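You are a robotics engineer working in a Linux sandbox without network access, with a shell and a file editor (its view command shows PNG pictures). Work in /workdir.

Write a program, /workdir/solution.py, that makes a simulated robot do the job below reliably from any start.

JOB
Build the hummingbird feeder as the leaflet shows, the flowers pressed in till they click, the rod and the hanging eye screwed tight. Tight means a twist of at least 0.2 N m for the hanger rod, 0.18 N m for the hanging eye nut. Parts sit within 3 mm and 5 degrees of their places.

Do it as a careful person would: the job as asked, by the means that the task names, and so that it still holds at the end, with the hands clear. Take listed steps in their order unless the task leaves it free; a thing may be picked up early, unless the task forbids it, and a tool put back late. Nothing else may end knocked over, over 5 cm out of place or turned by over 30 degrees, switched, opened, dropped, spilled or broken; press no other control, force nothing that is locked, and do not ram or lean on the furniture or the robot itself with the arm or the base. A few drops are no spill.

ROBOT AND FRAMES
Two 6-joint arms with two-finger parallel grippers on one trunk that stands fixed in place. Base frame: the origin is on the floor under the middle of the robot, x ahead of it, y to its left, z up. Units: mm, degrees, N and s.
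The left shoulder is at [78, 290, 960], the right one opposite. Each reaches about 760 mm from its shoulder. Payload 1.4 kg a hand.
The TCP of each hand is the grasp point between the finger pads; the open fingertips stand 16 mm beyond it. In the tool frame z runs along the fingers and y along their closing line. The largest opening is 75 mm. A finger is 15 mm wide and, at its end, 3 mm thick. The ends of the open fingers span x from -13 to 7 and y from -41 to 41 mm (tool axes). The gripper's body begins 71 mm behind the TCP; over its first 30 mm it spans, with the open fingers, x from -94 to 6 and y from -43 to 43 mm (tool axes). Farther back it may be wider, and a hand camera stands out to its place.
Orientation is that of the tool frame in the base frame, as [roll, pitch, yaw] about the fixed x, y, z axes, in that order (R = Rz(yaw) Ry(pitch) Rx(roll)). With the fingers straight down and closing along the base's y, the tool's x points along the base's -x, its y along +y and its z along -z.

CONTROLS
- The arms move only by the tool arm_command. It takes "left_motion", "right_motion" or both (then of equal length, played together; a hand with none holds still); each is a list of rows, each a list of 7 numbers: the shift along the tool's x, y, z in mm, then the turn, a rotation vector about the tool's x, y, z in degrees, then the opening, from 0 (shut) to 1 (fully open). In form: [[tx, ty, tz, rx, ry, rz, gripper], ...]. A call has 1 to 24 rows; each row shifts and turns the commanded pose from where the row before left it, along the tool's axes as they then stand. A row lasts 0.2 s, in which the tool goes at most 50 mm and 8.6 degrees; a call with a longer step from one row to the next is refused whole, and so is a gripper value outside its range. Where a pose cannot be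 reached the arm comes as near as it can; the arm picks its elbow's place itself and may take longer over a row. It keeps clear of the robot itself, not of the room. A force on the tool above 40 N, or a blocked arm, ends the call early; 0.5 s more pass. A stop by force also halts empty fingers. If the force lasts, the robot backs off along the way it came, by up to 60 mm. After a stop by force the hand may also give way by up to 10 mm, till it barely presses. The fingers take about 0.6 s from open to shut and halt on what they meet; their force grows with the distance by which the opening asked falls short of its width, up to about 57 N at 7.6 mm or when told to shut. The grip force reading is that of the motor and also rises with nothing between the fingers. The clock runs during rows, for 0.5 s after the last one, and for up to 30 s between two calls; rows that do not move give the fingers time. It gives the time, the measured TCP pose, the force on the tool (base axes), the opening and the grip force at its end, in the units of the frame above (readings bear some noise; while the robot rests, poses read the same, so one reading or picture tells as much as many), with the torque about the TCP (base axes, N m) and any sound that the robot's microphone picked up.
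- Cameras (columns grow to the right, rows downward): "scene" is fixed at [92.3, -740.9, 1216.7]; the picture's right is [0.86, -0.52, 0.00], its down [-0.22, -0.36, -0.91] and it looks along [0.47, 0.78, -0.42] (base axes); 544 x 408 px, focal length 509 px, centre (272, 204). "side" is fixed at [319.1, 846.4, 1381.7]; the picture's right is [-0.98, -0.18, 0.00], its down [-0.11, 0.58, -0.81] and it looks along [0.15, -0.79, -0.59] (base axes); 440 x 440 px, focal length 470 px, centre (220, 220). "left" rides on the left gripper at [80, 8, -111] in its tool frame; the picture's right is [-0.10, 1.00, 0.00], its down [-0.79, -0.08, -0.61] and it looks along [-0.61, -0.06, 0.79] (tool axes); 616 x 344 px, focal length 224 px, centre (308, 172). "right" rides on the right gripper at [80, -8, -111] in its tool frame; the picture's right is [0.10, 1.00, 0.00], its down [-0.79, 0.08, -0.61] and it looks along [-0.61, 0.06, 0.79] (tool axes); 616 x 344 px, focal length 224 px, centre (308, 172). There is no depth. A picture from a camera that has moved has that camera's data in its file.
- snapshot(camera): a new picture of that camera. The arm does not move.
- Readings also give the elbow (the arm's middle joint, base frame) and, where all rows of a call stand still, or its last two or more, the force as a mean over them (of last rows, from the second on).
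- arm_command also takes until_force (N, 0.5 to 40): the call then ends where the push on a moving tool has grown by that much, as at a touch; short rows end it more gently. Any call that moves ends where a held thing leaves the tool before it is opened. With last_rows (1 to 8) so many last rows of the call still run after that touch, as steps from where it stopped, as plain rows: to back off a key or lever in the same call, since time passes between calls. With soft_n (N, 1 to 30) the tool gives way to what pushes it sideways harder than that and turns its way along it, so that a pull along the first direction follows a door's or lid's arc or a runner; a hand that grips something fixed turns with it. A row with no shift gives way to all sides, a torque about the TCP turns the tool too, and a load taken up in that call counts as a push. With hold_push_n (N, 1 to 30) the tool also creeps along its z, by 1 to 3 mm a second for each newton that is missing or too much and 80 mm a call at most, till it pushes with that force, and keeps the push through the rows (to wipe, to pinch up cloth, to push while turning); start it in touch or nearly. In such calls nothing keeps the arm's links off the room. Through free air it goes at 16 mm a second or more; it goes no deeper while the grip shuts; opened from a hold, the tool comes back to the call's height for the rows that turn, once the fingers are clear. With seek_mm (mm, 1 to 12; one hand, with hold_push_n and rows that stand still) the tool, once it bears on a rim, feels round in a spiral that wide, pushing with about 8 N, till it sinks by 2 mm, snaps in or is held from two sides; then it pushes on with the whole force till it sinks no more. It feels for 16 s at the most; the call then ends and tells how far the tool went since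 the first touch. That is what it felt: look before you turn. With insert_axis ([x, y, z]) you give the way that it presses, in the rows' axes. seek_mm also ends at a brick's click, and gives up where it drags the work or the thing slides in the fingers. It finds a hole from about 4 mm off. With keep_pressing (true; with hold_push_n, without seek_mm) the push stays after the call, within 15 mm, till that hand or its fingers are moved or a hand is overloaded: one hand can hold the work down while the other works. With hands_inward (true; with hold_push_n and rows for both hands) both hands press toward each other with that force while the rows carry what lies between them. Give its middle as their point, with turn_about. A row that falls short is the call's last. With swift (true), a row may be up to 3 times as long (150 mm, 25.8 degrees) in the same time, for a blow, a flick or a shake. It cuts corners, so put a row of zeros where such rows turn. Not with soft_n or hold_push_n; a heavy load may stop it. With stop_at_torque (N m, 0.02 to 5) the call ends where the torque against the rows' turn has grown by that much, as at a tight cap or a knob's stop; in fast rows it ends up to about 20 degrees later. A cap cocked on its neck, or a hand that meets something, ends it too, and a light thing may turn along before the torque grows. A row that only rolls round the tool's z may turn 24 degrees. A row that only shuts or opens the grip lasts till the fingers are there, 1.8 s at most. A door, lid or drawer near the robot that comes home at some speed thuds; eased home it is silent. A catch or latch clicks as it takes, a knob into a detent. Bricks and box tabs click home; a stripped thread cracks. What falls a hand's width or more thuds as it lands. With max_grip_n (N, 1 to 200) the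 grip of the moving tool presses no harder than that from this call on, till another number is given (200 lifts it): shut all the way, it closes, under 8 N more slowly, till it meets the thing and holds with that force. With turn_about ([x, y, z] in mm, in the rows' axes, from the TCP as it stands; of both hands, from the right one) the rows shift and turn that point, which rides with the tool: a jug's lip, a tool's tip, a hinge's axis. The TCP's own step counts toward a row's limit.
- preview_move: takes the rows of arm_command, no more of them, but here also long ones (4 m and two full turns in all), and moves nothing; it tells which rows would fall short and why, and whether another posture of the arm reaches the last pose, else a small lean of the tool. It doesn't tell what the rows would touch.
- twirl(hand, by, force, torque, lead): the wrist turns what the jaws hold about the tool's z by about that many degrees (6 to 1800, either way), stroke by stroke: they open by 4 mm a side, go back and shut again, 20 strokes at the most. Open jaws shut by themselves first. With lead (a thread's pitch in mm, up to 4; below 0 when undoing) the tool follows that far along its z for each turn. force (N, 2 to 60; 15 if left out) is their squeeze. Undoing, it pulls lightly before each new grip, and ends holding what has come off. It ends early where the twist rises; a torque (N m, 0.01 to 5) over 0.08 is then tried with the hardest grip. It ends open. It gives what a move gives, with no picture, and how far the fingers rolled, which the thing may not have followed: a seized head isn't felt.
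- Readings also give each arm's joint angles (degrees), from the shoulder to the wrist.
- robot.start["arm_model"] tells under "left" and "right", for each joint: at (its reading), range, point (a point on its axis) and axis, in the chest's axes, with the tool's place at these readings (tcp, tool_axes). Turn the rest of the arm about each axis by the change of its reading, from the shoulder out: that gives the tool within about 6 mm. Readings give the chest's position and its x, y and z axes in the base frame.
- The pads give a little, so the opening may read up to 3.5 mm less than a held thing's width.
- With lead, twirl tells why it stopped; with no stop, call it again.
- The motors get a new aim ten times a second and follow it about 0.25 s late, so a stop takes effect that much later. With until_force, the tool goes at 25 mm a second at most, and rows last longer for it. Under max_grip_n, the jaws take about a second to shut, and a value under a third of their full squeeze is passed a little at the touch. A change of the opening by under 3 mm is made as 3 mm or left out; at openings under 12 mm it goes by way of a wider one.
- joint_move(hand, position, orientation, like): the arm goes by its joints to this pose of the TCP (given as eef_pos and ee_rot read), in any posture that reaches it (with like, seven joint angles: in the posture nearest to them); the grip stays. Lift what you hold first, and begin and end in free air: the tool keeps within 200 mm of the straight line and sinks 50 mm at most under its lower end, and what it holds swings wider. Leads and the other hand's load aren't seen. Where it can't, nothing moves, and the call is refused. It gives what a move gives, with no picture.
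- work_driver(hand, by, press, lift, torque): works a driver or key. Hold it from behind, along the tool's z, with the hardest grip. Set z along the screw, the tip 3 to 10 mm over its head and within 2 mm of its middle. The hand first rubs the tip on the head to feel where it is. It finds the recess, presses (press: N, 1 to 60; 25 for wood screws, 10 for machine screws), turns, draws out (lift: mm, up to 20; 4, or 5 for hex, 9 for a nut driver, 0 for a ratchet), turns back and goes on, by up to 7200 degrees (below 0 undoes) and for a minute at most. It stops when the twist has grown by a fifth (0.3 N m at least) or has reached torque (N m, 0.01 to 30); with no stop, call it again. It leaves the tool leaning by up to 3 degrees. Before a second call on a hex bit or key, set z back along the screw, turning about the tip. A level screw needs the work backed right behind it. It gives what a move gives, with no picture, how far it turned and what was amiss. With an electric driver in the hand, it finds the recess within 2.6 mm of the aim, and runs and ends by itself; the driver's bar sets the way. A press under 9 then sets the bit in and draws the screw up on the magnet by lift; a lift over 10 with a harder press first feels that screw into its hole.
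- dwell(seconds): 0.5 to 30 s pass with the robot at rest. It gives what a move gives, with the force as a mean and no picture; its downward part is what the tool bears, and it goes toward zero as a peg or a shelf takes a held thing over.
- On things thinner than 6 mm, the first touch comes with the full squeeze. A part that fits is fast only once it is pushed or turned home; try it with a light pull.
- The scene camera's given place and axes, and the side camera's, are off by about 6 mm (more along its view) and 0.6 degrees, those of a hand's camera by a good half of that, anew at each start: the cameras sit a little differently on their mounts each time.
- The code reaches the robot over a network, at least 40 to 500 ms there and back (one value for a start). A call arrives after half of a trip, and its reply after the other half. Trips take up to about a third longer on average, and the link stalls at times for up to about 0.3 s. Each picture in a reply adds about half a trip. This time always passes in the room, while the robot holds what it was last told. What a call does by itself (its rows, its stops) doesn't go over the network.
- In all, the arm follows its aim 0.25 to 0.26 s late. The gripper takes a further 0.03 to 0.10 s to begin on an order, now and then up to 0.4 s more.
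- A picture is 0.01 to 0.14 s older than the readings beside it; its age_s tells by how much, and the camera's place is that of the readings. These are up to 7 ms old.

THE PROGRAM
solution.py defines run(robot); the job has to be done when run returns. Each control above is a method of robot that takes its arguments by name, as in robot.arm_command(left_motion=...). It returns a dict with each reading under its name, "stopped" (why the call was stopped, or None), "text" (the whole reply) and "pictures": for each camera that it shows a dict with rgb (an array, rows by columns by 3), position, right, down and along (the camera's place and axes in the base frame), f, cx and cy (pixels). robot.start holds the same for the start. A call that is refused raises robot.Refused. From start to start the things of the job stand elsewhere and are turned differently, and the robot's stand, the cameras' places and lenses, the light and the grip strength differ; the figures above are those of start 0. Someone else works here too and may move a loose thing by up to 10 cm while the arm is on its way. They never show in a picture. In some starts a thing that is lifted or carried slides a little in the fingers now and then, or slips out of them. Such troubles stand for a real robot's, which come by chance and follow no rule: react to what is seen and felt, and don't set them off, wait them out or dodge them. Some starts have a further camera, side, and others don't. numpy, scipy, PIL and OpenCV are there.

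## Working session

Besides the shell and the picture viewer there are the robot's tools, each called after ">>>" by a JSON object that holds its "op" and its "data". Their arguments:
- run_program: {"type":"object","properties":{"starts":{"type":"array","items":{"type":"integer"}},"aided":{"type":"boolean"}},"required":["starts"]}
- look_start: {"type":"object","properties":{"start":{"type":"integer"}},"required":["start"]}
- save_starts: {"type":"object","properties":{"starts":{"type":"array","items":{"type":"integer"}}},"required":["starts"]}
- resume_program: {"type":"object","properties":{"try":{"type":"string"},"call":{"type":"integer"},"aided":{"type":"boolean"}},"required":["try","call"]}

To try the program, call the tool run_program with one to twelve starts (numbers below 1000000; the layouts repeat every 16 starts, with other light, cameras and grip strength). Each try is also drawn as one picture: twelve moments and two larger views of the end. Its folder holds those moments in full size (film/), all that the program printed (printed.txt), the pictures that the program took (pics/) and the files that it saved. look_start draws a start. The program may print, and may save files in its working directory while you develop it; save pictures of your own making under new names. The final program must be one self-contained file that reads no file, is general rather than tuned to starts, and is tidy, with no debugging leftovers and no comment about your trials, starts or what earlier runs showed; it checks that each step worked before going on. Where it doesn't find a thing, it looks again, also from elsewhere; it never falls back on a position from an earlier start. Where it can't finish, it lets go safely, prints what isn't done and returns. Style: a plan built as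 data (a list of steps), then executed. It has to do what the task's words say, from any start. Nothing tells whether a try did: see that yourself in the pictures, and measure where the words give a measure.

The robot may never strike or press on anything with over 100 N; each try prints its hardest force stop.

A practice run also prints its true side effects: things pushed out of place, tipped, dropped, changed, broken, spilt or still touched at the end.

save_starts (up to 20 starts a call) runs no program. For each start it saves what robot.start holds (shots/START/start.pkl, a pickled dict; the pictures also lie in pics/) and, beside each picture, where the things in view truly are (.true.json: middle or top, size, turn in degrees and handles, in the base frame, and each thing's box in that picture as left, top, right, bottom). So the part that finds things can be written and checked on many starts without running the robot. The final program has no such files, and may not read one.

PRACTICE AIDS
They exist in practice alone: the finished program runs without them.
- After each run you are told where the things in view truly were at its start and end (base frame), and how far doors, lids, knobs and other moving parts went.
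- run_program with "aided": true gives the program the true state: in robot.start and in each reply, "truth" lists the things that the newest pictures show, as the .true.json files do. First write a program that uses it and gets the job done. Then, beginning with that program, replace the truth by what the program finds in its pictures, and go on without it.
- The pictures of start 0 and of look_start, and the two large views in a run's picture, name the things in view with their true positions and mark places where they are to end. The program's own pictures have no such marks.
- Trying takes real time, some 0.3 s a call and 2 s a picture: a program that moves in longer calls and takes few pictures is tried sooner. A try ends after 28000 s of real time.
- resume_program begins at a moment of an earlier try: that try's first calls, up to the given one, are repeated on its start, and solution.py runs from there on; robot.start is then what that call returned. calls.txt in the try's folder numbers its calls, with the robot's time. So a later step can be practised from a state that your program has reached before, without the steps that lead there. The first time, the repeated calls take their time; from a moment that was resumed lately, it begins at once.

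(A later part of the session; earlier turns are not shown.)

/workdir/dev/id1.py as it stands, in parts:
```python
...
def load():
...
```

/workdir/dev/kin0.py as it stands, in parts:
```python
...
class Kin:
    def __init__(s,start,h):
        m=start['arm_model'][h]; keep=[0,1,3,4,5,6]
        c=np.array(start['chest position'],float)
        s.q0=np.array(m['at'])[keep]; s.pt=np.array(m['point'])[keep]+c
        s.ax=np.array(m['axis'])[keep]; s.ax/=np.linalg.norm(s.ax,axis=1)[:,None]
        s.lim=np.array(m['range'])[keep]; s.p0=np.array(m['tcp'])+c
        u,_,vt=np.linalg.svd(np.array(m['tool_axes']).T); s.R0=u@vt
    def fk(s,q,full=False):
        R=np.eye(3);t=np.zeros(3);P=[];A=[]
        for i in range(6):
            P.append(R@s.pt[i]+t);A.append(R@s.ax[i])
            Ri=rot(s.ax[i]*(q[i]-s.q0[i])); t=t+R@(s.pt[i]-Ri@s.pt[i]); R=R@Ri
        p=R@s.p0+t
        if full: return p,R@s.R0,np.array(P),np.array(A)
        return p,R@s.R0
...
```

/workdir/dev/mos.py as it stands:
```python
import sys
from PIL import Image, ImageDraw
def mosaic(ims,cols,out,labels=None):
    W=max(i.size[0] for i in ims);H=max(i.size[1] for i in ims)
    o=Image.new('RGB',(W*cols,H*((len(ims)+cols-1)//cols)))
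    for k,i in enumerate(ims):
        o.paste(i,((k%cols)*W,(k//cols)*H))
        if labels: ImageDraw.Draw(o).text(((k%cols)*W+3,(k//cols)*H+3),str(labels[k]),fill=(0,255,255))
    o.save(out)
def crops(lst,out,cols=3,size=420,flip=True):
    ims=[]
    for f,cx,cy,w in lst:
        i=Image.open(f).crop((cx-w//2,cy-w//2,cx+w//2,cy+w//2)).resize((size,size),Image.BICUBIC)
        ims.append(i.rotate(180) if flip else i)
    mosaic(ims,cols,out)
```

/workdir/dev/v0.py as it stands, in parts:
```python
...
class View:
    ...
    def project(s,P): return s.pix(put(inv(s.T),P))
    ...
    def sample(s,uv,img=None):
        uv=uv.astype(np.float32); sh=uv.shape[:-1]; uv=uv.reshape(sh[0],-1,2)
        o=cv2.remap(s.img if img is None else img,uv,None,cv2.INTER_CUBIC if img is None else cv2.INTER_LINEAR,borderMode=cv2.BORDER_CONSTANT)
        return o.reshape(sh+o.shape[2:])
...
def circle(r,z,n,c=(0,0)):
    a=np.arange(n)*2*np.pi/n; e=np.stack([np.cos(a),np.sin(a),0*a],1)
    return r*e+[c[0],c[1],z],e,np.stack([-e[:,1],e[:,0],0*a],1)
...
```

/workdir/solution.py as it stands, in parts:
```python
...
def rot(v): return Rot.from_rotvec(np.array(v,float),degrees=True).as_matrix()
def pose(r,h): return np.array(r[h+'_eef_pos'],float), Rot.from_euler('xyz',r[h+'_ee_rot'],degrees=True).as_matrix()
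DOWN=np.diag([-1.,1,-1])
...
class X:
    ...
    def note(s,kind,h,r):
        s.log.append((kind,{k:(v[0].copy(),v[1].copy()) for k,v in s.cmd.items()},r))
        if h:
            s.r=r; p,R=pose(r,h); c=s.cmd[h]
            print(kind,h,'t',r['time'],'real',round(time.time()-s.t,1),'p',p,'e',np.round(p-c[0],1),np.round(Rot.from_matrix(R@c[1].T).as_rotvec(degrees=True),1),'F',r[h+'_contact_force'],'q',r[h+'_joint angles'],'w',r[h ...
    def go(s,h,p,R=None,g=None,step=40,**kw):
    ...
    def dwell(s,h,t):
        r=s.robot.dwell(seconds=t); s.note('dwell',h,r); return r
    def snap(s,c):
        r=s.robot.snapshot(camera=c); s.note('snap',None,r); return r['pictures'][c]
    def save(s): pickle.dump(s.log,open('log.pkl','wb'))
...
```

```bash
cd /workdir/dev; cat > /tmp/a.py <<'E'
from kin0 import *
np.set_printoptions(precision=2,suppress=True,linewidth=200)
for s in (0,3):
  st=pickle.load(open(f'/workdir/shots/{s}/start.pkl','rb'))
  for h in ('left','right'):
    k=Kin(st,h)
    p,R,P,A=k.fk(np.array([0,0,90,90,90,0.]),True)
    print(s,h,p,R.ravel()); print(np.c_[P,A,k.lim]) if s==0 and h=='left' else print(P[[0,5]].ravel())
E
PYTHONPATH=. python3 /tmp/a.py; sed -n 1,40p ../runs/005_start1/calls.txt | cut -c1-160 | head -8
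```

```text
0 left [ 280.98  300.08 1043.6 ] [-1.  0. -0.  0.  1.  0.  0.  0. -1.]
[[  60.    300.1   919.      0.      0.     -1.   -148.    173.  ]
 [  80.05  300.04  959.9     0.      1.      0.    -88.    118.  ]
 [  80.02  300.13 1223.94    0.      1.     -0.      2.    175.  ]
 [ 325.07  300.05 1283.87    0.      1.      0.    -88.     88.  ]
 [ 364.52  300.05 1209.86    1.     -0.     -0.      2.    178.  ]
 [ 325.02  300.14 1174.57    0.      0.      1.   -118.    118.  ]]
0 right [ 281.02 -299.85 1043.63] [-1. -0.  0. -0.  1. -0. -0. -0. -1.]
[  60.   -299.9   919.    324.96 -299.87 1174.66]
3 left [ 281.13  299.86 1043.4 ] [-1.  0.  0.  0.  1.  0. -0.  0. -1.]
[  60.1   299.9   918.8   325.09  299.89 1174.33]
3 right [ 281.16 -300.1  1043.4 ] [-1.  0.  0.  0.  1.  0. -0.  0. -1.]
[  60.1  -300.1   918.8   325.12 -300.11 1174.42]
1 2.9 s arm_command
2 3.1 s snapshot
3 3.4 s snapshot
4 3.6 s snapshot
5 4.9 s arm_command
6 6.4 s arm_command
7 7.7 s arm_command
8 9.1 s arm_command
```

```bash
cd /workdir/dev; cat > m1.py <<'E'
import numpy as np, time, pickle
from scipy.spatial.transform import Rotation as Rot
np.set_printoptions(precision=2,suppress=True,linewidth=200)
def unit(v): return v/(np.linalg.norm(v,axis=-1,keepdims=True)+1e-12)
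def rot(v): return Rot.from_rotvec(np.array(v,float),degrees=True).as_matrix()
def turn_of(R): return Rot.from_matrix(R).as_rotvec(degrees=True)
def frame(p=(0,0,0),R=np.eye(3)):
    p,R=np.asarray(p,float),np.asarray(R,float); T=np.zeros(np.broadcast_shapes(p.shape[:-1],R.shape[:-2])+(4,4))
    T[...,:3,:3]=R;T[...,:3,3]=p;T[...,3,3]=1;return T
def inv(T): return np.linalg.inv(T)
def put(T,P): return np.asarray(P,float)@T[:3,:3].T+T[:3,3]
DOWN=np.diag([-1.,1,-1])
def ori(az,pitch,roll=0): return rot([0,0,az])@rot([0,-pitch,0])@rot([0,0,roll])@DOWN
def azim(h,p): return np.degrees(np.arctan2(p[1]-(300 if h=='left' else -300),p[0]-60))
J6=[0,1,3,4,5,6]
class Chain:
    def __init__(s,start,h):
        m=start['arm_model'][h]; c=np.array(start['chest position'],float)
        s.q0=np.array(m['at'])[J6]; s.pt=np.array(m['point'])[J6]+c; s.ax=unit(np.array(m['axis'])[J6]); s.lim=np.array(m['range'],float)[J6]
        u,_,vt=np.linalg.svd(np.array(m['tool_axes']).T); s.T0=frame(np.array(m['tcp'])+c,u@vt)
        X=np.zeros((6,4,4)); X[:,:3,:3]=np.cross(np.eye(3),s.ax[:,None]); X[:,:3,3]=np.cross(s.pt,s.ax); s.X=X; s.XX=X@X
    def links(s,q):
        a=np.radians(q-s.q0)[...,None,None]; E=np.eye(4)+np.sin(a)*s.X+(1-np.cos(a))*s.XX
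        for i in range(1,6): E[...,i,:,:]=E[...,i-1,:,:]@E[...,i,:,:]
        return E[...,5,:,:]@s.T0,(E[...,:3,:3]@s.pt[:,:,None])[...,0]+E[...,:3,3],(E[...,:3,:3]@s.ax[:,:,None])[...,0]
    def fk(s,q): return s.links(np.asarray(q,float))[0]
    def jac(s,q):
        T,P,A=s.links(q); return T,np.concatenate([np.radians(np.cross(A,T[...,None,:3,3]-P)),A],-1).swapaxes(-1,-2)
    def ik(s,T,q,margin=-20,n=25):
        q=np.broadcast_to(q,T.shape[:-2]+(6,)).astype(float)
        for _ in range(n):
            F,J=s.jac(q); e=gap(F,T)
            if np.abs(e).max()<2e-3: break
            Jt=J.swapaxes(-1,-2); d=np.linalg.solve(Jt@J+1e-3*np.eye(6),Jt@e[...,None])[...,0]
            q=np.clip(q+d*np.minimum(1,25/(np.abs(d).max(-1,keepdims=True)+1e-9)),s.lim[:,0]+margin,s.lim[:,1]-margin)
        return q,np.abs(e).max(-1)
def gap(A,B):
    R=B[...,:3,:3]@A[...,:3,:3].swapaxes(-1,-2)
    return np.concatenate([B[...,:3,3]-A[...,:3,3],turn_of(R.reshape(-1,3,3)).reshape(R.shape[:-1])],-1)
FRICTION=np.array([.45,1.4,.8,.8,.7,.75]); SAG=np.array([0,.25,.2,0,0,0]); TAU=np.array([.11,.15,.16,.2,.25,.22])
class Arm:
    def __init__(s,robot,h,log):
        s.robot=robot; s.h=h; s.k=Chain(robot.start,h); s.log=log; s.g=1.; s.read(robot.start); s.cmd=s.q.copy()
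        s.lag=np.array([-FRICTION-SAG,FRICTION-SAG])
    def read(s,r):
        h=s.h; s.r=r; q=np.array(r[h+'_joint angles'])[J6]
        T=frame(r[h+'_eef_pos'],Rot.from_euler('xyz',r[h+'_ee_rot'],degrees=True).as_matrix()); F,J=s.k.jac(q)
        W=np.array([.3]*3+[1]*3); J=W[:,None]*J; s.q=q+np.linalg.solve(J.T@J+np.eye(6),J.T@(W*gap(F,T))); s.T=s.k.fk(s.q)
    def send(s,C,g=None,**kw):
        if g is not None: s.g=g
        T=s.k.fk(np.vstack([s.cmd,C])); D=inv(T[:-1])@T[1:]
        rows=np.c_[D[:,:3,3],turn_of(D[:,:3,:3]),np.full(len(D),s.g)].tolist(); q0=s.q; c0=s.cmd
        for i in range(0,len(rows),24): r=s.robot.arm_command(**{s.h+'_motion':rows[i:i+24]},**kw)
        s.cmd=np.array(C[-1]); s.read(r); s.log.append(dict(h=s.h,q0=q0,c0=c0,C=np.array(C),q=s.q,r={k:v for k,v in r.items() if k!='pictures'})); return r
    def follow(s,Q,hold=2,learn=0.7,dead=0.02,lead=True,**kw):
        C=[]; c=s.cmd.copy(); at=s.q.copy(); sign=np.zeros(6); V=np.gradient(np.vstack([s.q,Q,Q[-1]]),axis=0)[1:-1]/0.2; V[-1]=0; q0=s.q
        for i,q in enumerate(Q):
            m=np.abs(q-at)>dead; sg=np.sign(q-at); new=np.where(m,np.where(sg>0,s.lag[1],s.lag[0]),c-at)
            if i==0 and len(Q)>2 and np.abs(at+new-c).max()>.3: C.append(at+new)
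            at=np.where(m,q,at); sign=np.where(m,sg,sign); c=at+new; C.append(c+lead*(TAU-.1)*V[i])
        r=s.send(C+[c]*hold,swift=True,**kw)
        e=s.cmd-s.q
        for j in range(6):
            if sign[j] and learn:
                k=int(sign[j]>0)
                if (s.q[j]-q0[j])*sign[j]>0.03 or len(Q)>4 or (e[j]-s.lag[k,j])*sign[j]>0: s.lag[k,j]+=learn*(e[j]-s.lag[k,j])
        return r
    def joints(s,q,speed=45,**kw):
        n=int(np.abs(q-s.q).max()/(speed*.2)*1.3+np.sqrt(np.abs(q-s.q).max())*.5)+1; u=(1-np.cos(np.pi*np.arange(1,n+1)/n))/2
        return s.follow(s.q+(q-s.q)*u[:,None],**kw)
    def line(s,T,speed=80,**kw):
        d=gap(s.T,T); L=max(np.linalg.norm(d[:3]),3*np.linalg.norm(d[3:])); n=int(L/(speed*.2)*1.3+np.sqrt(L)*.3)+1; u=(1-np.cos(np.pi*np.arange(1,n+1)/n))[:,None]/2
        Q,e=s.k.ik(frame(s.T[:3,3]+u*d[:3],rot(u*d[3:])@s.T[:3,:3]),s.q)
        return s.follow(Q,**kw)
    def nudge(s,T,**kw):
        F,J=s.k.jac(s.q); e=gap(F,T); d=np.zeros(6); d[3:5]=np.linalg.solve(J[:2,3:5],e[:2]); return s.follow((s.q+d)[None],**kw)
E
cat > x3.py <<'E'
def run(robot):
    log=[]; res=[]; st=robot.start; rng=np.random.default_rng(int(abs(st['left_eef_pos'][0]*10+st['right_eef_pos'][1]*1000)))
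    h=('left','right')[rng.integers(2)]; sg=1 if h=='left' else -1; a=Arm(robot,h,log)
    def note(k,T): res.append((k,gap(T,a.T),a.lag.copy(),a.r['time'],a.r['stopped']))
    for i in range(5):
        p=np.array([rng.uniform(380,540),sg*rng.uniform(150,350),rng.uniform(930,970)]); pitch=max(0,(np.hypot(p[0]-60,p[1]-sg*300)-370)/4.5)
        R=ori(azim(h,p),pitch,rng.uniform(-30,30)); T=frame(p,R)
        a.joints(a.k.ik(T,a.q)[0]); note('big',T)
        T=frame(p-[0,0,30],R); a.line(T); note('down30',T)
        a.line(T); note('fix1',T)
        a.line(T); note('fix2',T)
        a.nudge(T); note('nudge1',T)
        a.nudge(T); note('nudge2',T)
        for k in range(2):
            T=frame(a.T[:3,3]-[0,0,5],a.T[:3,:3]); a.line(T,speed=15); note(f'down5_{k}',T)
        a.nudge(T); note('nudge3',T)
    pickle.dump((log,res),open('log.pkl','wb'))
E
cat m1.py x3.py > ../solution.py; python3 - <<'E'
import sys; sys.path.insert(0,'/workdir/dev')
from m1 import *
import kin0
st=pickle.load(open('/workdir/shots/0/start.pkl','rb')); k=Chain(st,'left'); k0=kin0.Kin(st,'left'); q=np.array([10,20,80,50,70,20.])
print(k.fk(q),k0.fk(q)); t=time.time(); print(k.ik(k.fk(q),k.q0)); print(time.time()-t)
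E
```

```text
[[  -0.91    0.02    0.4   479.74]
 [  -0.16    0.89   -0.42  153.95]
 [  -0.37   -0.45   -0.81 1008.84]
 [   0.      0.      0.      1.  ]] (array([ 479.74,  153.95, 1008.84]), array([[-0.91,  0.02,  0.4 ],
       [-0.16,  0.89, -0.42],
       [-0.37, -0.45, -0.81]]))
(array([10., 20., 80., 50., 70., 20.]), np.float64(1.2417498099106286e-05))
0.003511190414428711
```

>>> {"op": "run_program", "data": {"starts": [0,1,2,3,4,5]}}

```text
start 0: the program ran to its end; ended at 89 s after 45 calls; force stops 0; side effects: none; picture: runs/007_start0/film.png
truly, at the start (base frame, mm): nectar basin middle [568.0, 35.0, 778.0], turned 52.0 degrees; feeder cover middle [452.0, 370.0, 758.0], turned -79.0 degrees; perch ring middle [481.0, -180.0, 752.0], turned -101.0 degrees; feeder rain roof middle [623.0, 322.0, 766.0], turned -89.0 degrees; ant moat cup middle [431.0, 82.0, 758.0], turned -99.0 degrees; hanger rod middle [523.0, -319.0, 813.0], turned -89.0 degrees; hanging eye nut middle [393.0, -324.0, 756.0], turned 82.0 degrees; flower port middle [397.0, 155.0, 756.0], turned 115.0 degrees; flower port middle [393.0, -7.0, 756.0], turned -157.0 degrees; flower port middle [358.0, 48.0, 747.0], turned -88.0 degrees; flower port middle [652.0, 209.0, 756.0], turned -156.0 degrees; feeder parts board middle [547.0, 71.0, 744.0], turned -89.0 degrees
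truly, at the end (base frame, mm): nectar basin middle [568.0, 35.0, 778.0], turned 52.0 degrees; feeder cover middle [452.0, 370.0, 758.0], turned -79.0 degrees; perch ring middle [481.0, -180.0, 752.0], turned -101.0 degrees; feeder rain roof middle [623.0, 322.0, 766.0], turned -89.0 degrees; ant moat cup middle [431.0, 82.0, 758.0], turned -99.0 degrees; hanger rod middle [523.0, -319.0, 813.0], turned -89.0 degrees; hanging eye nut middle [393.0, -324.0, 756.0], turned 82.0 degrees; flower port middle [397.0, 155.0, 756.0], turned 115.0 degrees; flower port middle [393.0, -7.0, 756.0], turned -157.0 degrees; flower port middle [358.0, 48.0, 747.0], turned -88.0 degrees; flower port middle [652.0, 209.0, 756.0], turned -156.0 degrees; feeder parts board middle [547.0, 71.0, 744.0], turned -89.0 degrees

start 1: the program ran to its end; ended at 75 s after 45 calls; force stops 0; side effects: none; picture: runs/007_start1/film.png
truly, at the start (base frame, mm): nectar basin middle [437.0, 224.0, 778.0], turned -90.0 degrees; feeder cover middle [409.0, 525.0, 758.0], turned -80.0 degrees; perch ring middle [412.0, 40.0, 752.0], turned 97.0 degrees; feeder rain roof middle [625.0, 478.0, 766.0], turned 94.0 degrees; ant moat cup middle [595.0, 78.0, 758.0], turned -19.0 degrees; hanger rod middle [465.0, -166.0, 813.0], turned -90.0 degrees; hanging eye nut middle [533.0, -198.0, 756.0], turned -107.0 degrees; flower port middle [600.0, 199.0, 756.0], turned 43.0 degrees; flower port middle [312.0, 304.0, 747.0], turned -179.0 degrees; flower port middle [552.0, 320.0, 756.0], turned 24.0 degrees; flower port middle [639.0, 263.0, 756.0], turned 163.0 degrees; feeder parts board middle [497.0, 224.0, 744.0], turned -90.0 degrees
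truly, at the end (base frame, mm): nectar basin middle [437.0, 224.0, 778.0], turned -90.0 degrees; feeder cover middle [409.0, 525.0, 758.0], turned -80.0 degrees; perch ring middle [412.0, 40.0, 752.0], turned 97.0 degrees; feeder rain roof middle [625.0, 478.0, 766.0], turned 94.0 degrees; ant moat cup middle [595.0, 78.0, 758.0], turned -19.0 degrees; hanger rod middle [465.0, -166.0, 813.0], turned -90.0 degrees; hanging eye nut middle [533.0, -198.0, 756.0], turned -107.0 degrees; flower port middle [600.0, 199.0, 756.0], turned 43.0 degrees; flower port middle [312.0, 304.0, 747.0], turned -179.0 degrees; flower port middle [552.0, 320.0, 756.0], turned 24.0 degrees; flower port middle [639.0, 263.0, 756.0], turned 163.0 degrees

start 2: the program ran to its end; ended at 77 s after 45 calls; force stops 0; side effects: none; picture: runs/007_start2/film.png
truly, at the start (base frame, mm): nectar basin middle [476.0, 197.0, 778.0], turned -156.0 degrees; feeder cover middle [450.0, 481.0, 758.0], turned -79.0 degrees; perch ring middle [559.0, -58.0, 752.0], turned -170.0 degrees; feeder rain roof middle [621.0, 432.0, 766.0], turned -89.0 degrees; ant moat cup middle [406.0, 5.0, 758.0], turned 55.0 degrees; hanger rod middle [517.0, -209.0, 813.0], turned -89.0 degrees; hanging eye nut middle [398.0, -214.0, 756.0], turned -170.0 degrees; flower port middle [354.0, 240.0, 747.0], turned -33.0 degrees; flower port middle [357.0, 145.0, 747.0], turned 89.0 degrees; flower port middle [646.0, 307.0, 756.0], turned -170.0 degrees; flower port middle [600.0, 190.0, 756.0], turned 50.0 degrees; feeder parts board middle [543.0, 182.0, 744.0], turned -89.0 degrees
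truly, at the end (base frame, mm): nectar basin middle [476.0, 197.0, 778.0], turned -156.0 degrees; feeder cover middle [450.0, 481.0, 758.0], turned -79.0 degrees; perch ring middle [559.0, -58.0, 752.0], turned -170.0 degrees; feeder rain roof middle [621.0, 432.0, 766.0], turned -89.0 degrees; ant moat cup middle [406.0, 5.0, 758.0], turned 55.0 degrees; hanger rod middle [517.0, -209.0, 813.0], turned -89.0 degrees; hanging eye nut middle [398.0, -214.0, 756.0], turned -170.0 degrees; flower port middle [354.0, 240.0, 747.0], turned -33.0 degrees; flower port middle [357.0, 145.0, 747.0], turned 89.0 degrees; flower port middle [646.0, 307.0, 756.0], turned -170.0 degrees; flower port middle [600.0, 190.0, 756.0], turned 50.0 degrees; feeder parts board middle [543.0, 182.0, 744.0], turned -89.0 degrees; feeder leaflet middle [867.0, -69.0, 868.0], turned -94.0 degrees

start 3: the program ran to its end; ended at 83 s after 45 calls; force stops 0; side effects: none; picture: runs/007_start3/film.png
truly, at the start (base frame, mm): nectar basin middle [475.0, 63.0, 778.0], turned 177.0 degrees; feeder cover middle [448.0, 320.0, 758.0], turned -80.0 degrees; perch ring middle [468.0, -230.0, 752.0], turned -102.0 degrees; feeder rain roof middle [657.0, 137.0, 766.0], turned 72.0 degrees; ant moat cup middle [621.0, -136.0, 758.0], turned 76.0 degrees; hanger rod middle [508.0, -370.0, 813.0], turned -90.0 degrees; hanging eye nut middle [375.0, -401.0, 756.0], turned 124.0 degrees; flower port middle [355.0, 175.0, 743.0], turned -131.0 degrees; flower port middle [380.0, -62.0, 756.0], turned 59.0 degrees; flower port middle [468.0, 200.0, 756.0], turned -90.0 degrees; flower port middle [675.0, 1.0, 756.0], turned -12.0 degrees; feeder parts board middle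 [538.0, 20.0, 744.0], turned -90.0 degrees
truly, at the end (base frame, mm): nectar basin middle [475.0, 63.0, 778.0], turned 177.0 degrees; feeder cover middle [448.0, 320.0, 758.0], turned -80.0 degrees; perch ring middle [468.0, -230.0, 752.0], turned -102.0 degrees; feeder rain roof middle [657.0, 137.0, 766.0], turned 72.0 degrees; ant moat cup middle [621.0, -136.0, 758.0], turned 76.0 degrees; hanger rod middle [508.0, -370.0, 813.0], turned -90.0 degrees; hanging eye nut middle [375.0, -401.0, 756.0], turned 124.0 degrees; flower port middle [355.0, 175.0, 743.0], turned -131.0 degrees; flower port middle [380.0, -62.0, 756.0], turned 59.0 degrees; flower port middle [468.0, 200.0, 756.0], turned -90.0 degrees; flower port middle [675.0, 1.0, 756.0], turned -12.0 degrees; feeder parts board middle [538.0, 20.0, 744.0], turned -90.0 degrees; feeder leaflet middle [873.0, -198.0, 868.0], turned -84.0 degrees

start 4: the program ran to its end; ended at 77 s after 45 calls; force stops 0; side effects: none; picture: runs/007_start4/film.png
truly, at the start (base frame, mm): nectar basin middle [478.0, 170.0, 778.0], turned -90.0 degrees; feeder cover middle [448.0, 470.0, 758.0], turned -80.0 degrees; perch ring middle [430.0, -46.0, 752.0], turned -19.0 degrees; feeder rain roof middle [660.0, 364.0, 766.0], turned 128.0 degrees; ant moat cup middle [620.0, 45.0, 758.0], turned 103.0 degrees; hanger rod middle [508.0, -220.0, 813.0], turned -90.0 degrees; hanging eye nut middle [536.0, -270.0, 747.0], turned 136.0 degrees; flower port middle [635.0, 189.0, 756.0], turned 5.0 degrees; flower port middle [358.0, 98.0, 747.0], turned 104.0 degrees; flower port middle [377.0, 278.0, 756.0], turned -4.0 degrees; flower port middle [468.0, 290.0, 756.0], turned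 -90.0 degrees
truly, at the end (base frame, mm): nectar basin middle [478.0, 170.0, 778.0], turned -90.0 degrees; feeder cover middle [448.0, 470.0, 758.0], turned -80.0 degrees; perch ring middle [430.0, -46.0, 752.0], turned -19.0 degrees; feeder rain roof middle [660.0, 364.0, 766.0], turned 128.0 degrees; ant moat cup middle [620.0, 45.0, 758.0], turned 103.0 degrees; hanger rod middle [508.0, -220.0, 813.0], turned -90.0 degrees; hanging eye nut middle [536.0, -270.0, 747.0], turned 136.0 degrees; flower port middle [635.0, 189.0, 756.0], turned 5.0 degrees; flower port middle [358.0, 98.0, 747.0], turned 104.0 degrees; flower port middle [377.0, 278.0, 756.0], turned -4.0 degrees; flower port middle [468.0, 290.0, 756.0], turned -90.0 degrees; feeder parts board middle [538.0, 170.0, 744.0], turned -90.0 degrees

start 5: the program ran to its end; ended at 72 s after 45 calls; force stops 0; side effects: none; picture: runs/007_start5/film.png
truly, at the start (base frame, mm): nectar basin middle [428.0, 220.0, 778.0], turned -90.0 degrees; feeder cover middle [360.0, 494.0, 758.0], turned 52.0 degrees; perch ring middle [533.0, -19.0, 752.0], turned 32.0 degrees; feeder rain roof middle [568.0, 470.0, 766.0], turned -90.0 degrees; ant moat cup middle [312.0, 81.0, 757.0], turned 31.0 degrees; hanger rod middle [458.0, -170.0, 813.0], turned -90.0 degrees; hanging eye nut middle [554.0, -168.0, 756.0], turned 161.0 degrees; flower port middle [328.0, 219.0, 756.0], turned 157.0 degrees; flower port middle [612.0, 219.0, 756.0], turned 77.0 degrees; flower port middle [541.0, 320.0, 756.0], turned 27.0 degrees; flower port middle [332.0, 316.0, 756.0], turned 68.0 degrees; feeder parts board middle [488.0, 220.0, 744.0], turned -90.0 degrees
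truly, at the end (base frame, mm): nectar basin middle [428.0, 220.0, 778.0], turned -90.0 degrees; feeder cover middle [360.0, 494.0, 758.0], turned 52.0 degrees; perch ring middle [533.0, -19.0, 752.0], turned 32.0 degrees; feeder rain roof middle [568.0, 470.0, 766.0], turned -90.0 degrees; ant moat cup middle [312.0, 81.0, 757.0], turned 31.0 degrees; hanger rod middle [458.0, -170.0, 813.0], turned -90.0 degrees; hanging eye nut middle [554.0, -168.0, 756.0], turned 161.0 degrees; flower port middle [328.0, 219.0, 756.0], turned 157.0 degrees; flower port middle [612.0, 219.0, 756.0], turned 77.0 degrees; flower port middle [541.0, 320.0, 756.0], turned 27.0 degrees; flower port middle [332.0, 316.0, 756.0], turned 68.0 degrees; feeder parts board middle [488.0, 220.0, 744.0], turned -90.0 degrees; feeder leaflet middle [813.0, 93.0, 868.0], turned -84.0 degrees
```

```bash
cd /workdir/dev; cat > an3.py <<'E'
from m1 import *
import glob,sys
R={}
for run in sorted(glob.glob(f'/workdir/runs/{sys.argv[1]}_*')):
    log,res=pickle.load(open(run+'/log.pkl','rb')); t=0
    for k,e,lag,tt,st in res: R.setdefault(k,[]).append(np.r_[e,tt-t]); t=tt
    print(run[14:],log[0]['h'],lag.ravel())
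for k,v in R.items():
    v=np.array(v); l=np.hypot(v[:,0],v[:,1]); print(f'{k:8s} rms',np.sqrt((v**2).mean(0)),'lat med/90/max',np.percentile(l,[50,90,100]))
log,res=pickle.load(open(f'/workdir/runs/{sys.argv[1]}_start1/log.pkl','rb'))
for l,r in list(zip(log,res))[9:27]: print(f'{r[0]:8s}',len(l['C']),'dq',l['q']-l['q0'],'lag',l['C'][-1]-l['q'],l['r'][l['h']+'_mean force'] if l['h']+'_mean force' in l['r'] else '')
E
python3 an3.py 007
```

```text
007_start0 left [-0.39 -1.86 -0.59 -0.65 -0.5  -0.51  0.52  0.77  0.84  0.53  0.65  0.76]
007_start1 right [-0.56 -1.76 -0.75 -0.5  -0.24 -0.7   0.55  1.32  0.49  0.59  0.67  0.66]
007_start2 right [-0.26 -1.64 -0.61 -1.05 -0.46 -0.59  0.04  1.15  0.95  0.62  0.63  0.69]
007_start3 right [-0.05 -1.17 -1.06 -0.77 -0.43 -0.83  0.37  1.1   0.66  0.82  0.49  0.6 ]
007_start4 left [-0.26 -1.64 -1.02 -0.95 -0.35 -0.44  0.17  1.35  0.73  0.69  0.58  0.56]
007_start5 right [-0.06 -1.67 -1.43 -1.13 -0.55 -0.54  0.31  1.13  1.14  0.64  0.83  0.61]
big      rms [1.75 2.04 1.7  0.25 0.32 0.23 2.78] lat med/90/max [2.07 4.45 5.65]
down30   rms [1.26 0.86 1.84 0.13 0.34 0.15 2.34] lat med/90/max [1.1  2.29 3.34]
fix1     rms [1.18 1.23 1.79 0.12 0.31 0.14 1.38] lat med/90/max [1.15 2.89 3.72]
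fix2     rms [0.94 0.97 1.1  0.13 0.21 0.12 1.39] lat med/90/max [0.93 2.26 2.96]
nudge1   rms [1.   0.62 1.27 0.21 0.27 0.13 1.39] lat med/90/max [0.95 1.54 2.72]
nudge2   rms [0.81 0.45 1.48 0.27 0.28 0.12 1.38] lat med/90/max [0.76 1.39 2.07]
down5_0  rms [0.94 0.48 1.2  0.11 0.22 0.06 1.97] lat med/90/max [0.74 1.5  2.97]
down5_1  rms [0.61 0.3  1.23 0.04 0.16 0.02 1.78] lat med/90/max [0.53 1.02 1.38]
nudge3   rms [1.08 0.41 1.11 0.1  0.32 0.04 1.37] lat med/90/max [0.67 1.69 3.28]
big      9 dq [ 12.21  -1.26 -10.83  22.26  -1.14   2.22] lag [ 0.4  -1.78 -0.86  0.61 -0.65  0.65] [1.05, -0.06, -1.34]
down30   8 dq [ 0.04 -0.    7.49 -7.33 -0.21  0.02] lag [ 0.47  1.2   0.43 -0.43 -0.44  0.68] [0.64, -0.08, 0.76]
fix1     3 dq [ 0.06 -0.18 -0.31  0.37  0.27  0.18] lag [ 0.51 -1.79 -0.87  0.55  0.51  0.54] [1.22, -0.12, -0.74]
fix2     3 dq [ 0.04 -0.08 -0.   -0.12 -0.22 -0.13] lag [ 0.53 -1.75  0.57 -0.51 -0.5  -0.66] [3.84, 0.73, 0.49]
nudge1   3 dq [-0.04 -0.12  0.27  0.1   0.11 -0.07] lag [ 0.57 -1.64  0.3   0.57  0.47 -0.59] [3.31, 0.45, 0.06]
nudge2   3 dq [ 0.05  0.02  0.02 -0.11 -0.21 -0.03] lag [ 0.52 -1.66  0.28 -0.69 -0.51 -0.56] [3.1, 0.56, -0.08]
down5_0  5 dq [ 0.06  0.1   1.2  -1.3   0.01 -0.02] lag [ 0.46  1.25  0.38 -0.43 -0.52 -0.54] [0.6, 0.22, 0.88]
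down5_1  5 dq [ 0.02  0.07  0.94 -1.13 -0.01  0.01] lag [ 0.44  1.28  0.47 -0.45 -0.51 -0.55] [0.36, -0.17, 1.28]
nudge3   3 dq [ 0.01 -0.02  0.05  0.06  0.19 -0.04] lag [ 0.43  1.3   0.42  0.61  0.37 -0.51] [-0.26, -0.13, 1.03]
big      4 dq [ 2.4   0.32 -4.09 -3.42  0.04 -0.15] lag [ 0.23  1.33 -0.7  -0.68  0.48 -0.89] [-2.98, -0.99, -0.56]
down30   8 dq [-0.42  0.72  5.52 -6.38 -0.01 -0.4 ] lag [-0.31  1.27  0.98 -0.93  0.54 -0.66] [-0.6, 0.13, 1.22]
fix1     3 dq [ 0.35 -0.1   0.78 -0.34  0.04  0.11] lag [ 0.1  -1.7   0.56 -0.81  0.55  0.63] [3.1, 0.41, 0.39]
fix2     3 dq [-0.27  0.06  0.27 -0.18  0.06  0.11] lag [-0.29  1.27 -1.29  0.81  0.52  0.55] [-2.66, -0.91, -0.57]
nudge1   3 dq [-0.06  0.01 -0.31 -0.3  -0.23 -0.03] lag [-0.23  1.27 -0.98 -0.92 -0.45  0.58] [-3.39, -0.55, -0.59]
nudge2   3 dq [-0.03  0.02 -0.06  0.   -0.2  -0.02] lag [-0.2   1.25 -0.92  1.   -0.38  0.59] [-1.81, 0.0, -0.19]
down5_0  6 dq [ 0.03  0.11  0.74 -1.16  0.03  0.02] lag [-0.23  1.35  0.76 -0.76 -0.41  0.58] [-0.61, 0.08, 1.12]
down5_1  5 dq [-0.03  0.29  0.57 -0.8   0.01 -0.02] lag [-0.2   1.23  0.98 -1.03 -0.42  0.59] [-0.16, 0.23, 1.11]
nudge3   3 dq [-0.03  0.01  0.3   0.16 -0.03  0.03] lag [-0.17  1.22  0.68  0.82 -0.46  0.56] [-0.08, -0.05, 1.03]
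```

```bash
cd /workdir/dev; cat > x4.py <<'E'
def run(robot):
    log=[]; A=[Arm(robot,h,log) for h in ('left','right')]; out=[]
    for a,sg in zip(A,(1,-1)):
        p=np.array([480,sg*250,920.]); a.joints(a.k.ik(frame(p,ori(azim(a.h,p),10)),a.q)[0]); a.send([a.q+-SAG]*2,swift=True)
    M=[np.array([1,0,1,0,1,0]),np.array([0,1,0,1,0,1])]
    def step(d,n=3):
        kw={}
        for a,m in zip(A,M):
            c=a.cmd+d*m*FRICTION; T=a.k.fk(np.vstack([a.cmd]+[c]*n)); D=inv(T[:-1])@T[1:]; a.cmd=c
            kw[a.h+'_motion']=np.c_[D[:,:3,3],turn_of(D[:,:3,:3]),np.ones(n)].tolist()
        r=robot.arm_command(swift=True,**kw); note(r)
    def note(r):
        for a in A: a.read(r)
        out.append((r['time'],[a.cmd.copy() for a in A],[a.q.copy() for a in A]))
    for d in [.15]*13+[-.15]*24+[.15]*22: step(d,2)
    for k in range(3): note(robot.dwell(seconds=1.))
    step(1.,1)
    for k in range(4): note(robot.dwell(seconds=.5))
    step(-3.,1)
    for k in range(4): note(robot.dwell(seconds=.5))
    pickle.dump(out,open('log.pkl','wb'))
E
cat m1.py x4.py > ../solution.py
```

```text
(no output)
```

>>> {"op": "run_program", "data": {"starts": [1,3]}}

```text
start 1: the program ran to its end; ended at 91 s after 76 calls; force stops 0; side effects: none; picture: runs/008_start1/film.png
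truly, at the start (base frame, mm): nectar basin middle [437.0, 224.0, 778.0], turned -90.0 degrees; feeder cover middle [409.0, 525.0, 758.0], turned -80.0 degrees; perch ring middle [412.0, 40.0, 752.0], turned 97.0 degrees; feeder rain roof middle [625.0, 478.0, 766.0], turned 94.0 degrees; ant moat cup middle [595.0, 78.0, 758.0], turned -19.0 degrees; hanger rod middle [465.0, -166.0, 813.0], turned -90.0 degrees; hanging eye nut middle [533.0, -198.0, 756.0], turned -107.0 degrees; flower port middle [600.0, 199.0, 756.0], turned 43.0 degrees; flower port middle [312.0, 304.0, 747.0], turned -179.0 degrees; flower port middle [552.0, 320.0, 756.0], turned 24.0 degrees; flower port middle [639.0, 263.0, 756.0], turned 163.0 degrees; feeder parts board middle [497.0, 224.0, 744.0], turned -90.0 degrees
truly, at the end (base frame, mm): nectar basin middle [437.0, 224.0, 778.0], turned -90.0 degrees; feeder cover middle [409.0, 525.0, 758.0], turned -80.0 degrees; perch ring middle [412.0, 40.0, 752.0], turned 97.0 degrees; feeder rain roof middle [625.0, 478.0, 766.0], turned 94.0 degrees; ant moat cup middle [595.0, 78.0, 758.0], turned -19.0 degrees; hanger rod middle [465.0, -166.0, 813.0], turned -90.0 degrees; hanging eye nut middle [533.0, -198.0, 756.0], turned -107.0 degrees; flower port middle [600.0, 199.0, 756.0], turned 43.0 degrees; flower port middle [312.0, 304.0, 747.0], turned -179.0 degrees; flower port middle [552.0, 320.0, 756.0], turned 24.0 degrees; flower port middle [639.0, 263.0, 756.0], turned 163.0 degrees; feeder parts board middle [497.0, 224.0, 744.0], turned -90.0 degrees; feeder leaflet middle [806.0, -23.0, 868.0], turned -94.0 degrees

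start 3: the program ran to its end; ended at 101 s after 76 calls; force stops 0; side effects: none; picture: runs/008_start3/film.png
truly, at the start (base frame, mm): nectar basin middle [475.0, 63.0, 778.0], turned 177.0 degrees; feeder cover middle [448.0, 320.0, 758.0], turned -80.0 degrees; perch ring middle [468.0, -230.0, 752.0], turned -102.0 degrees; feeder rain roof middle [657.0, 137.0, 766.0], turned 72.0 degrees; ant moat cup middle [621.0, -136.0, 758.0], turned 76.0 degrees; hanger rod middle [508.0, -370.0, 813.0], turned -90.0 degrees; hanging eye nut middle [375.0, -401.0, 756.0], turned 124.0 degrees; flower port middle [355.0, 175.0, 743.0], turned -131.0 degrees; flower port middle [380.0, -62.0, 756.0], turned 59.0 degrees; flower port middle [468.0, 200.0, 756.0], turned -90.0 degrees; flower port middle [675.0, 1.0, 756.0], turned -12.0 degrees; feeder parts board middle [538.0, 20.0, 744.0], turned -90.0 degrees
truly, at the end (base frame, mm): nectar basin middle [475.0, 63.0, 778.0], turned 177.0 degrees; feeder cover middle [448.0, 320.0, 758.0], turned -80.0 degrees; perch ring middle [468.0, -230.0, 752.0], turned -102.0 degrees; feeder rain roof middle [657.0, 137.0, 766.0], turned 72.0 degrees; ant moat cup middle [621.0, -136.0, 758.0], turned 76.0 degrees; hanger rod middle [508.0, -370.0, 813.0], turned -90.0 degrees; hanging eye nut middle [375.0, -401.0, 756.0], turned 124.0 degrees; flower port middle [355.0, 175.0, 743.0], turned -131.0 degrees; flower port middle [380.0, -62.0, 756.0], turned 59.0 degrees; flower port middle [468.0, 200.0, 756.0], turned -90.0 degrees; flower port middle [675.0, 1.0, 756.0], turned -12.0 degrees; feeder parts board middle [538.0, 20.0, 744.0], turned -90.0 degrees; feeder leaflet middle [873.0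, -198.0, 868.0], turned -84.0 degrees
```

```bash
cd /workdir/dev; cat > an4.py <<'E'
from m1 import *
import cv2
im=np.full((2*300,3*400,3),255,np.uint8)
for s,col in ((1,(255,0,0)),(3,(0,0,255))):
    out=pickle.load(open(f'/workdir/runs/008_start{s}/log.pkl','rb'))
    C=np.array([o[1] for o in out]);Q=np.array([o[2] for o in out]);t=np.array([o[0] for o in out])
    for j in range(6):
        c=C[:,j%2,j]-C[0,j%2,j];q=Q[:,j%2,j]-C[0,j%2,j]; f=FRICTION[j]
        P=np.c_[j%3*400+200+c[:59]/f*90,j//3*300+150-q[:59]/f*130].astype(np.int32)
        cv2.polylines(im,[P],False,col)
        for p in P: cv2.circle(im,tuple(map(int,p)),2,col,-1)
        if s==1: print(j,(c-q)[56:])
    if s==1: print(np.diff(t)[55:]); print((Q[:59,0,1::2]-Q[0,0,1::2]).std(0),(Q[:59,1,0::2]-Q[0,1,0::2]).std(0))
cv2.imwrite('/tmp/c.png',im[...,::-1])
E
python3 an4.py
```

```text
0 [ 0.44  0.45  0.49  0.46  0.45  0.45  0.33  0.27  0.26  0.26  0.24 -0.51 -0.39 -0.36 -0.34 -0.34]
1 [ 1.41  0.9   1.1   1.1   1.09  1.03  1.44  1.3   1.29  1.28  1.28 -2.3  -1.81 -1.8  -1.79 -1.76]
2 [ 0.66  0.7   0.72  0.71  0.69  0.63  0.7   0.62  0.61  0.58  0.57 -1.2  -1.1  -1.08 -1.06 -1.  ]
3 [ 0.42  0.02  0.19  0.19  0.2   0.16  0.66  0.53  0.51  0.52  0.52 -1.11 -0.7  -0.71 -0.71 -0.69]
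4 [ 0.9   1.    1.11  1.06  1.06  1.06  0.96  0.65  0.65  0.65  0.65 -0.96 -0.86 -0.85 -0.85 -0.85]
5 [ 0.69  0.59  0.7   0.7   0.7   0.7   0.89  0.83  0.83  0.78  0.78 -0.89 -0.59 -0.59 -0.59 -0.59]
[1.1 1.1 1.1 1.6 1.7 1.7 0.9 1.2 1.2 1.2 1.2 0.9 1.1 1.2 1.3 1.1]
[0.04 0.04 0.04] [0.05 0.22 0.04]
```

View /tmp/c.png

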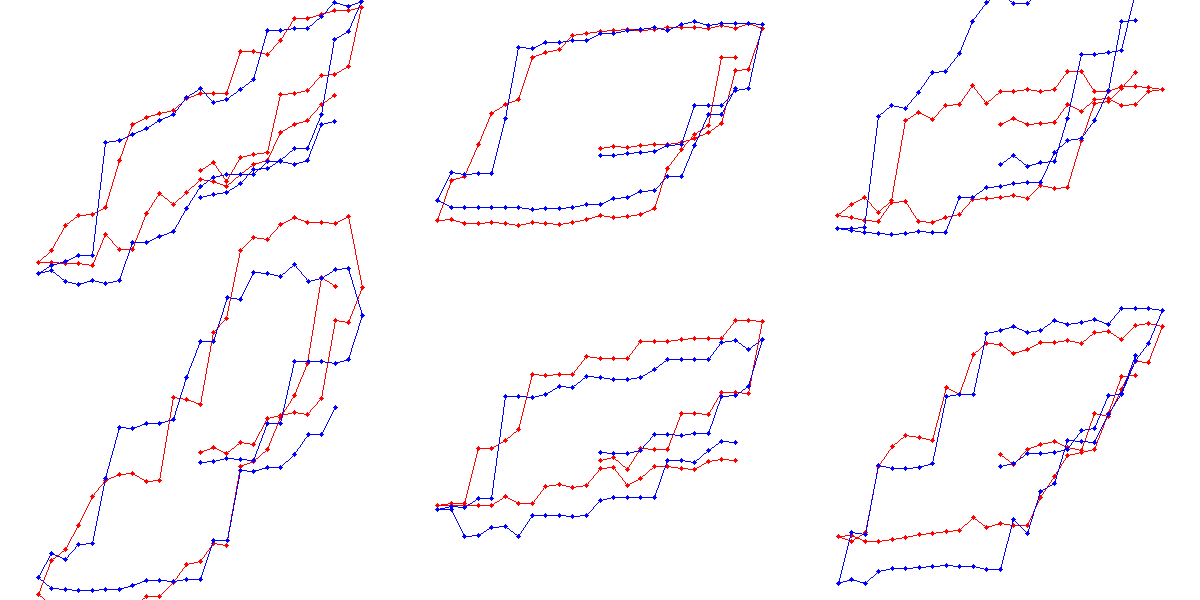

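```bash
cd /workdir/dev
cat > /tmp/a.py <<'E'
import pickle,numpy as np
from PIL import Image
from mos import *
L=pickle.load(open('/workdir/runs/005_start2/log.pkl','rb'))
P=[(c,p,r['left_grip_width']) for k,Q,r in L if k!='play' for c,p in r['pictures'].items()]
print([(c,w,p.get('age_s')) for c,p,w in P]); print(L[2][2].keys())
ims=[Image.fromarray((255*(P[i][1]['rgb']/255.)**.6).astype(np.uint8)) for i in range(len(P)) if P[i][0]=='left'][1:]
mosaic(ims,2,'/tmp/c.png')
E
PYTHONPATH=. python3 /tmp/a.py
```

```text
Traceback (most recent call last):
  File "/tmp/a.py", line 5, in <module>
    P=[(c,p,r['left_grip_width']) for k,Q,r in L if k!='play' for c,p in r['pictures'].items()]
            ~^^^^^^^^^^^^^^^^^^^
KeyError: 'left_grip_width'
```

View /tmp/c.png

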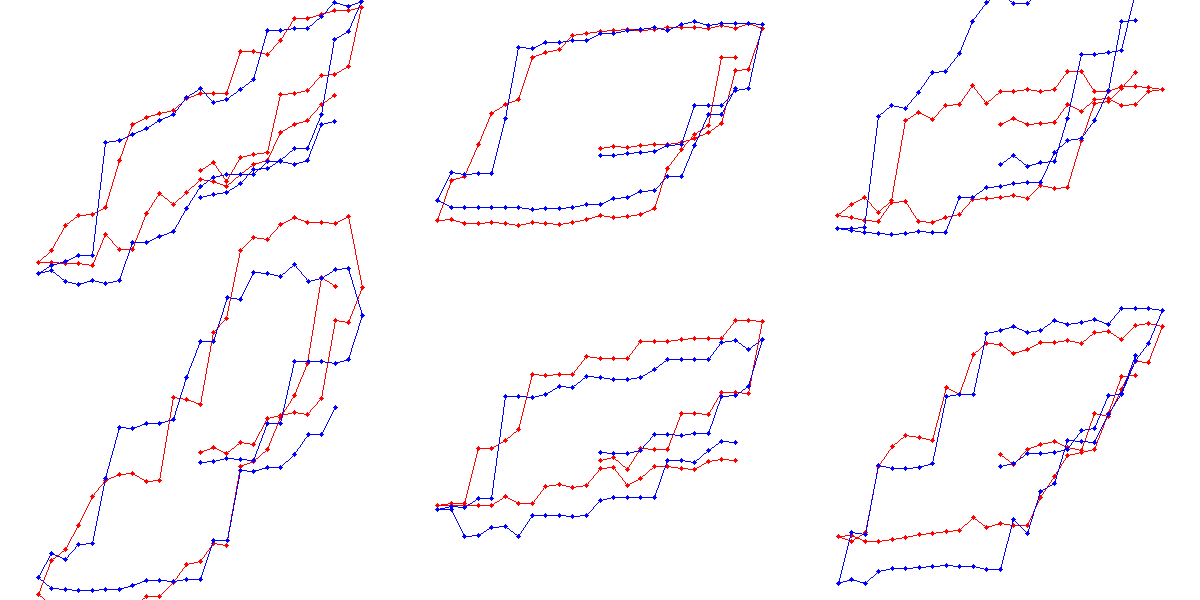

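```bash
cd /workdir/dev; cat > /tmp/a.py <<'E'
import pickle,numpy as np
from PIL import Image
from mos import *
L=pickle.load(open('/workdir/runs/005_start2/log.pkl','rb'))
P=[(c,p) for k,Q,r in L if k!='play' for c,p in r['pictures'].items()]
print([(c,p.get('age_s')) for c,p in P]); print(L[2][2].keys(),L[2][2]['text'])
ims=[Image.fromarray((255*(P[i][1]['rgb']/255.)**.6).astype(np.uint8)) for i in range(len(P)) if P[i][0]=='left'][1:]
mosaic(ims,2,'/tmp/c.png')
E
PYTHONPATH=. python3 /tmp/a.py && echo ok
```

```text
[('scene', 0.048), ('right', 0.024), ('left', 0.044), ('side', 0.042), ('left', 0.043), ('right', 0.045), ('scene', 0.037), ('left', 0.027), ('right', 0.029), ('left', 0.041), ('right', 0.026), ('left', 0.047), ('right', 0.026)]
dict_keys(['stopped', 'text', 'taken', 'pictures']) taken
ok
```

View /tmp/c.png

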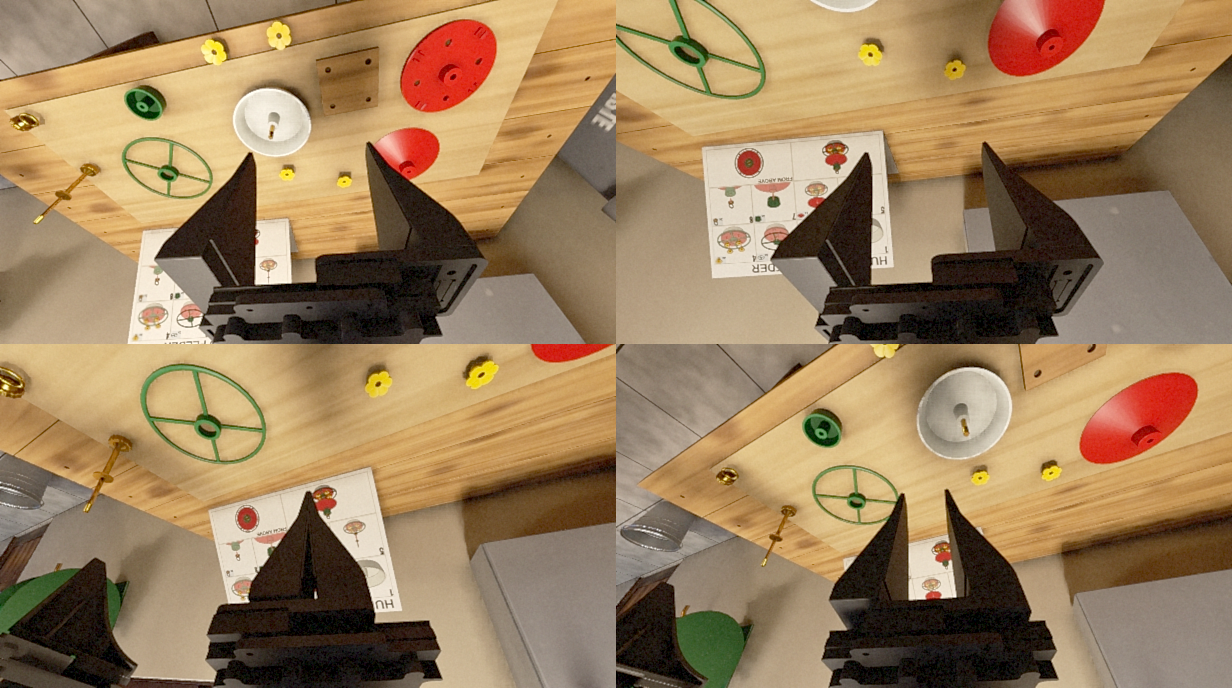

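```bash
cd /workdir/dev; cat > /tmp/a.py <<'E'
import pickle,numpy as np,cv2
from PIL import Image
from mos import *
from v0 import View,frame,put,Rot,inv
c=[]
for s in range(16):
    st=pickle.load(open(f'/workdir/shots/{s}/start.pkl','rb'))
    for cam in ('scene','side'):
        if cam not in st['pictures']: continue
        v=View(st['pictures'][cam])
        for h in ('left','right'):
            T=frame(st[h+'_eef_pos'],Rot.from_euler('xyz',st[h+'_ee_rot'],degrees=True).as_matrix()); e=put(inv(T),v.T[:3,3]); d=np.linalg.norm(e)
            uv=v.project(put(T,[-20,0,-60])); 
            if 60<uv[0]<v.img.shape[1]-60 and 60<uv[1]<v.img.shape[0]-50: c.append((d/v.f,s,cam,h,e/d,v,T))
c.sort(key=lambda x:x[0]); ims=[]
side=[x for x in c if abs(x[4][1])>.8][:3]+[x for x in c if abs(x[4][0])>.7][:1]
for sc,s,cam,h,e,v,T in side:
    print(round(sc,2),s,cam,h,e.round(2))
    ax=0 if abs(e[1])>.75 else 1
    a,z=np.meshgrid(np.linspace(-110,110,330)+(0),np.linspace(-180,40,330)); P=np.zeros(a.shape+(3,)); P[...,ax]=a; P[...,2]=z
    if ax==0: P[...,1]=np.sign(e[1])*38
    im=(255*(np.clip(v.sample(v.project(put(T,P))),0,255)/255)**.55).astype(np.uint8)
    for g in range(-100,101,20):
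        for k in range(-180,41,20): cv2.circle(im,(int((g+110)*1.5),int((k+180)*1.5)),1,(255,0,0) if g==0 or k==0 else (0,255,255),-1)
    ims.append(Image.fromarray(im))
mosaic(ims,4,'/tmp/c.png')
E
PYTHONPATH=. python3 /tmp/a.py && echo ok
```

```text
Traceback (most recent call last):
  File "/tmp/a.py", line 1, in <module>
    import pickle,numpy as np,cv2
ModuleNotFoundError: No module named 'cv2'
```

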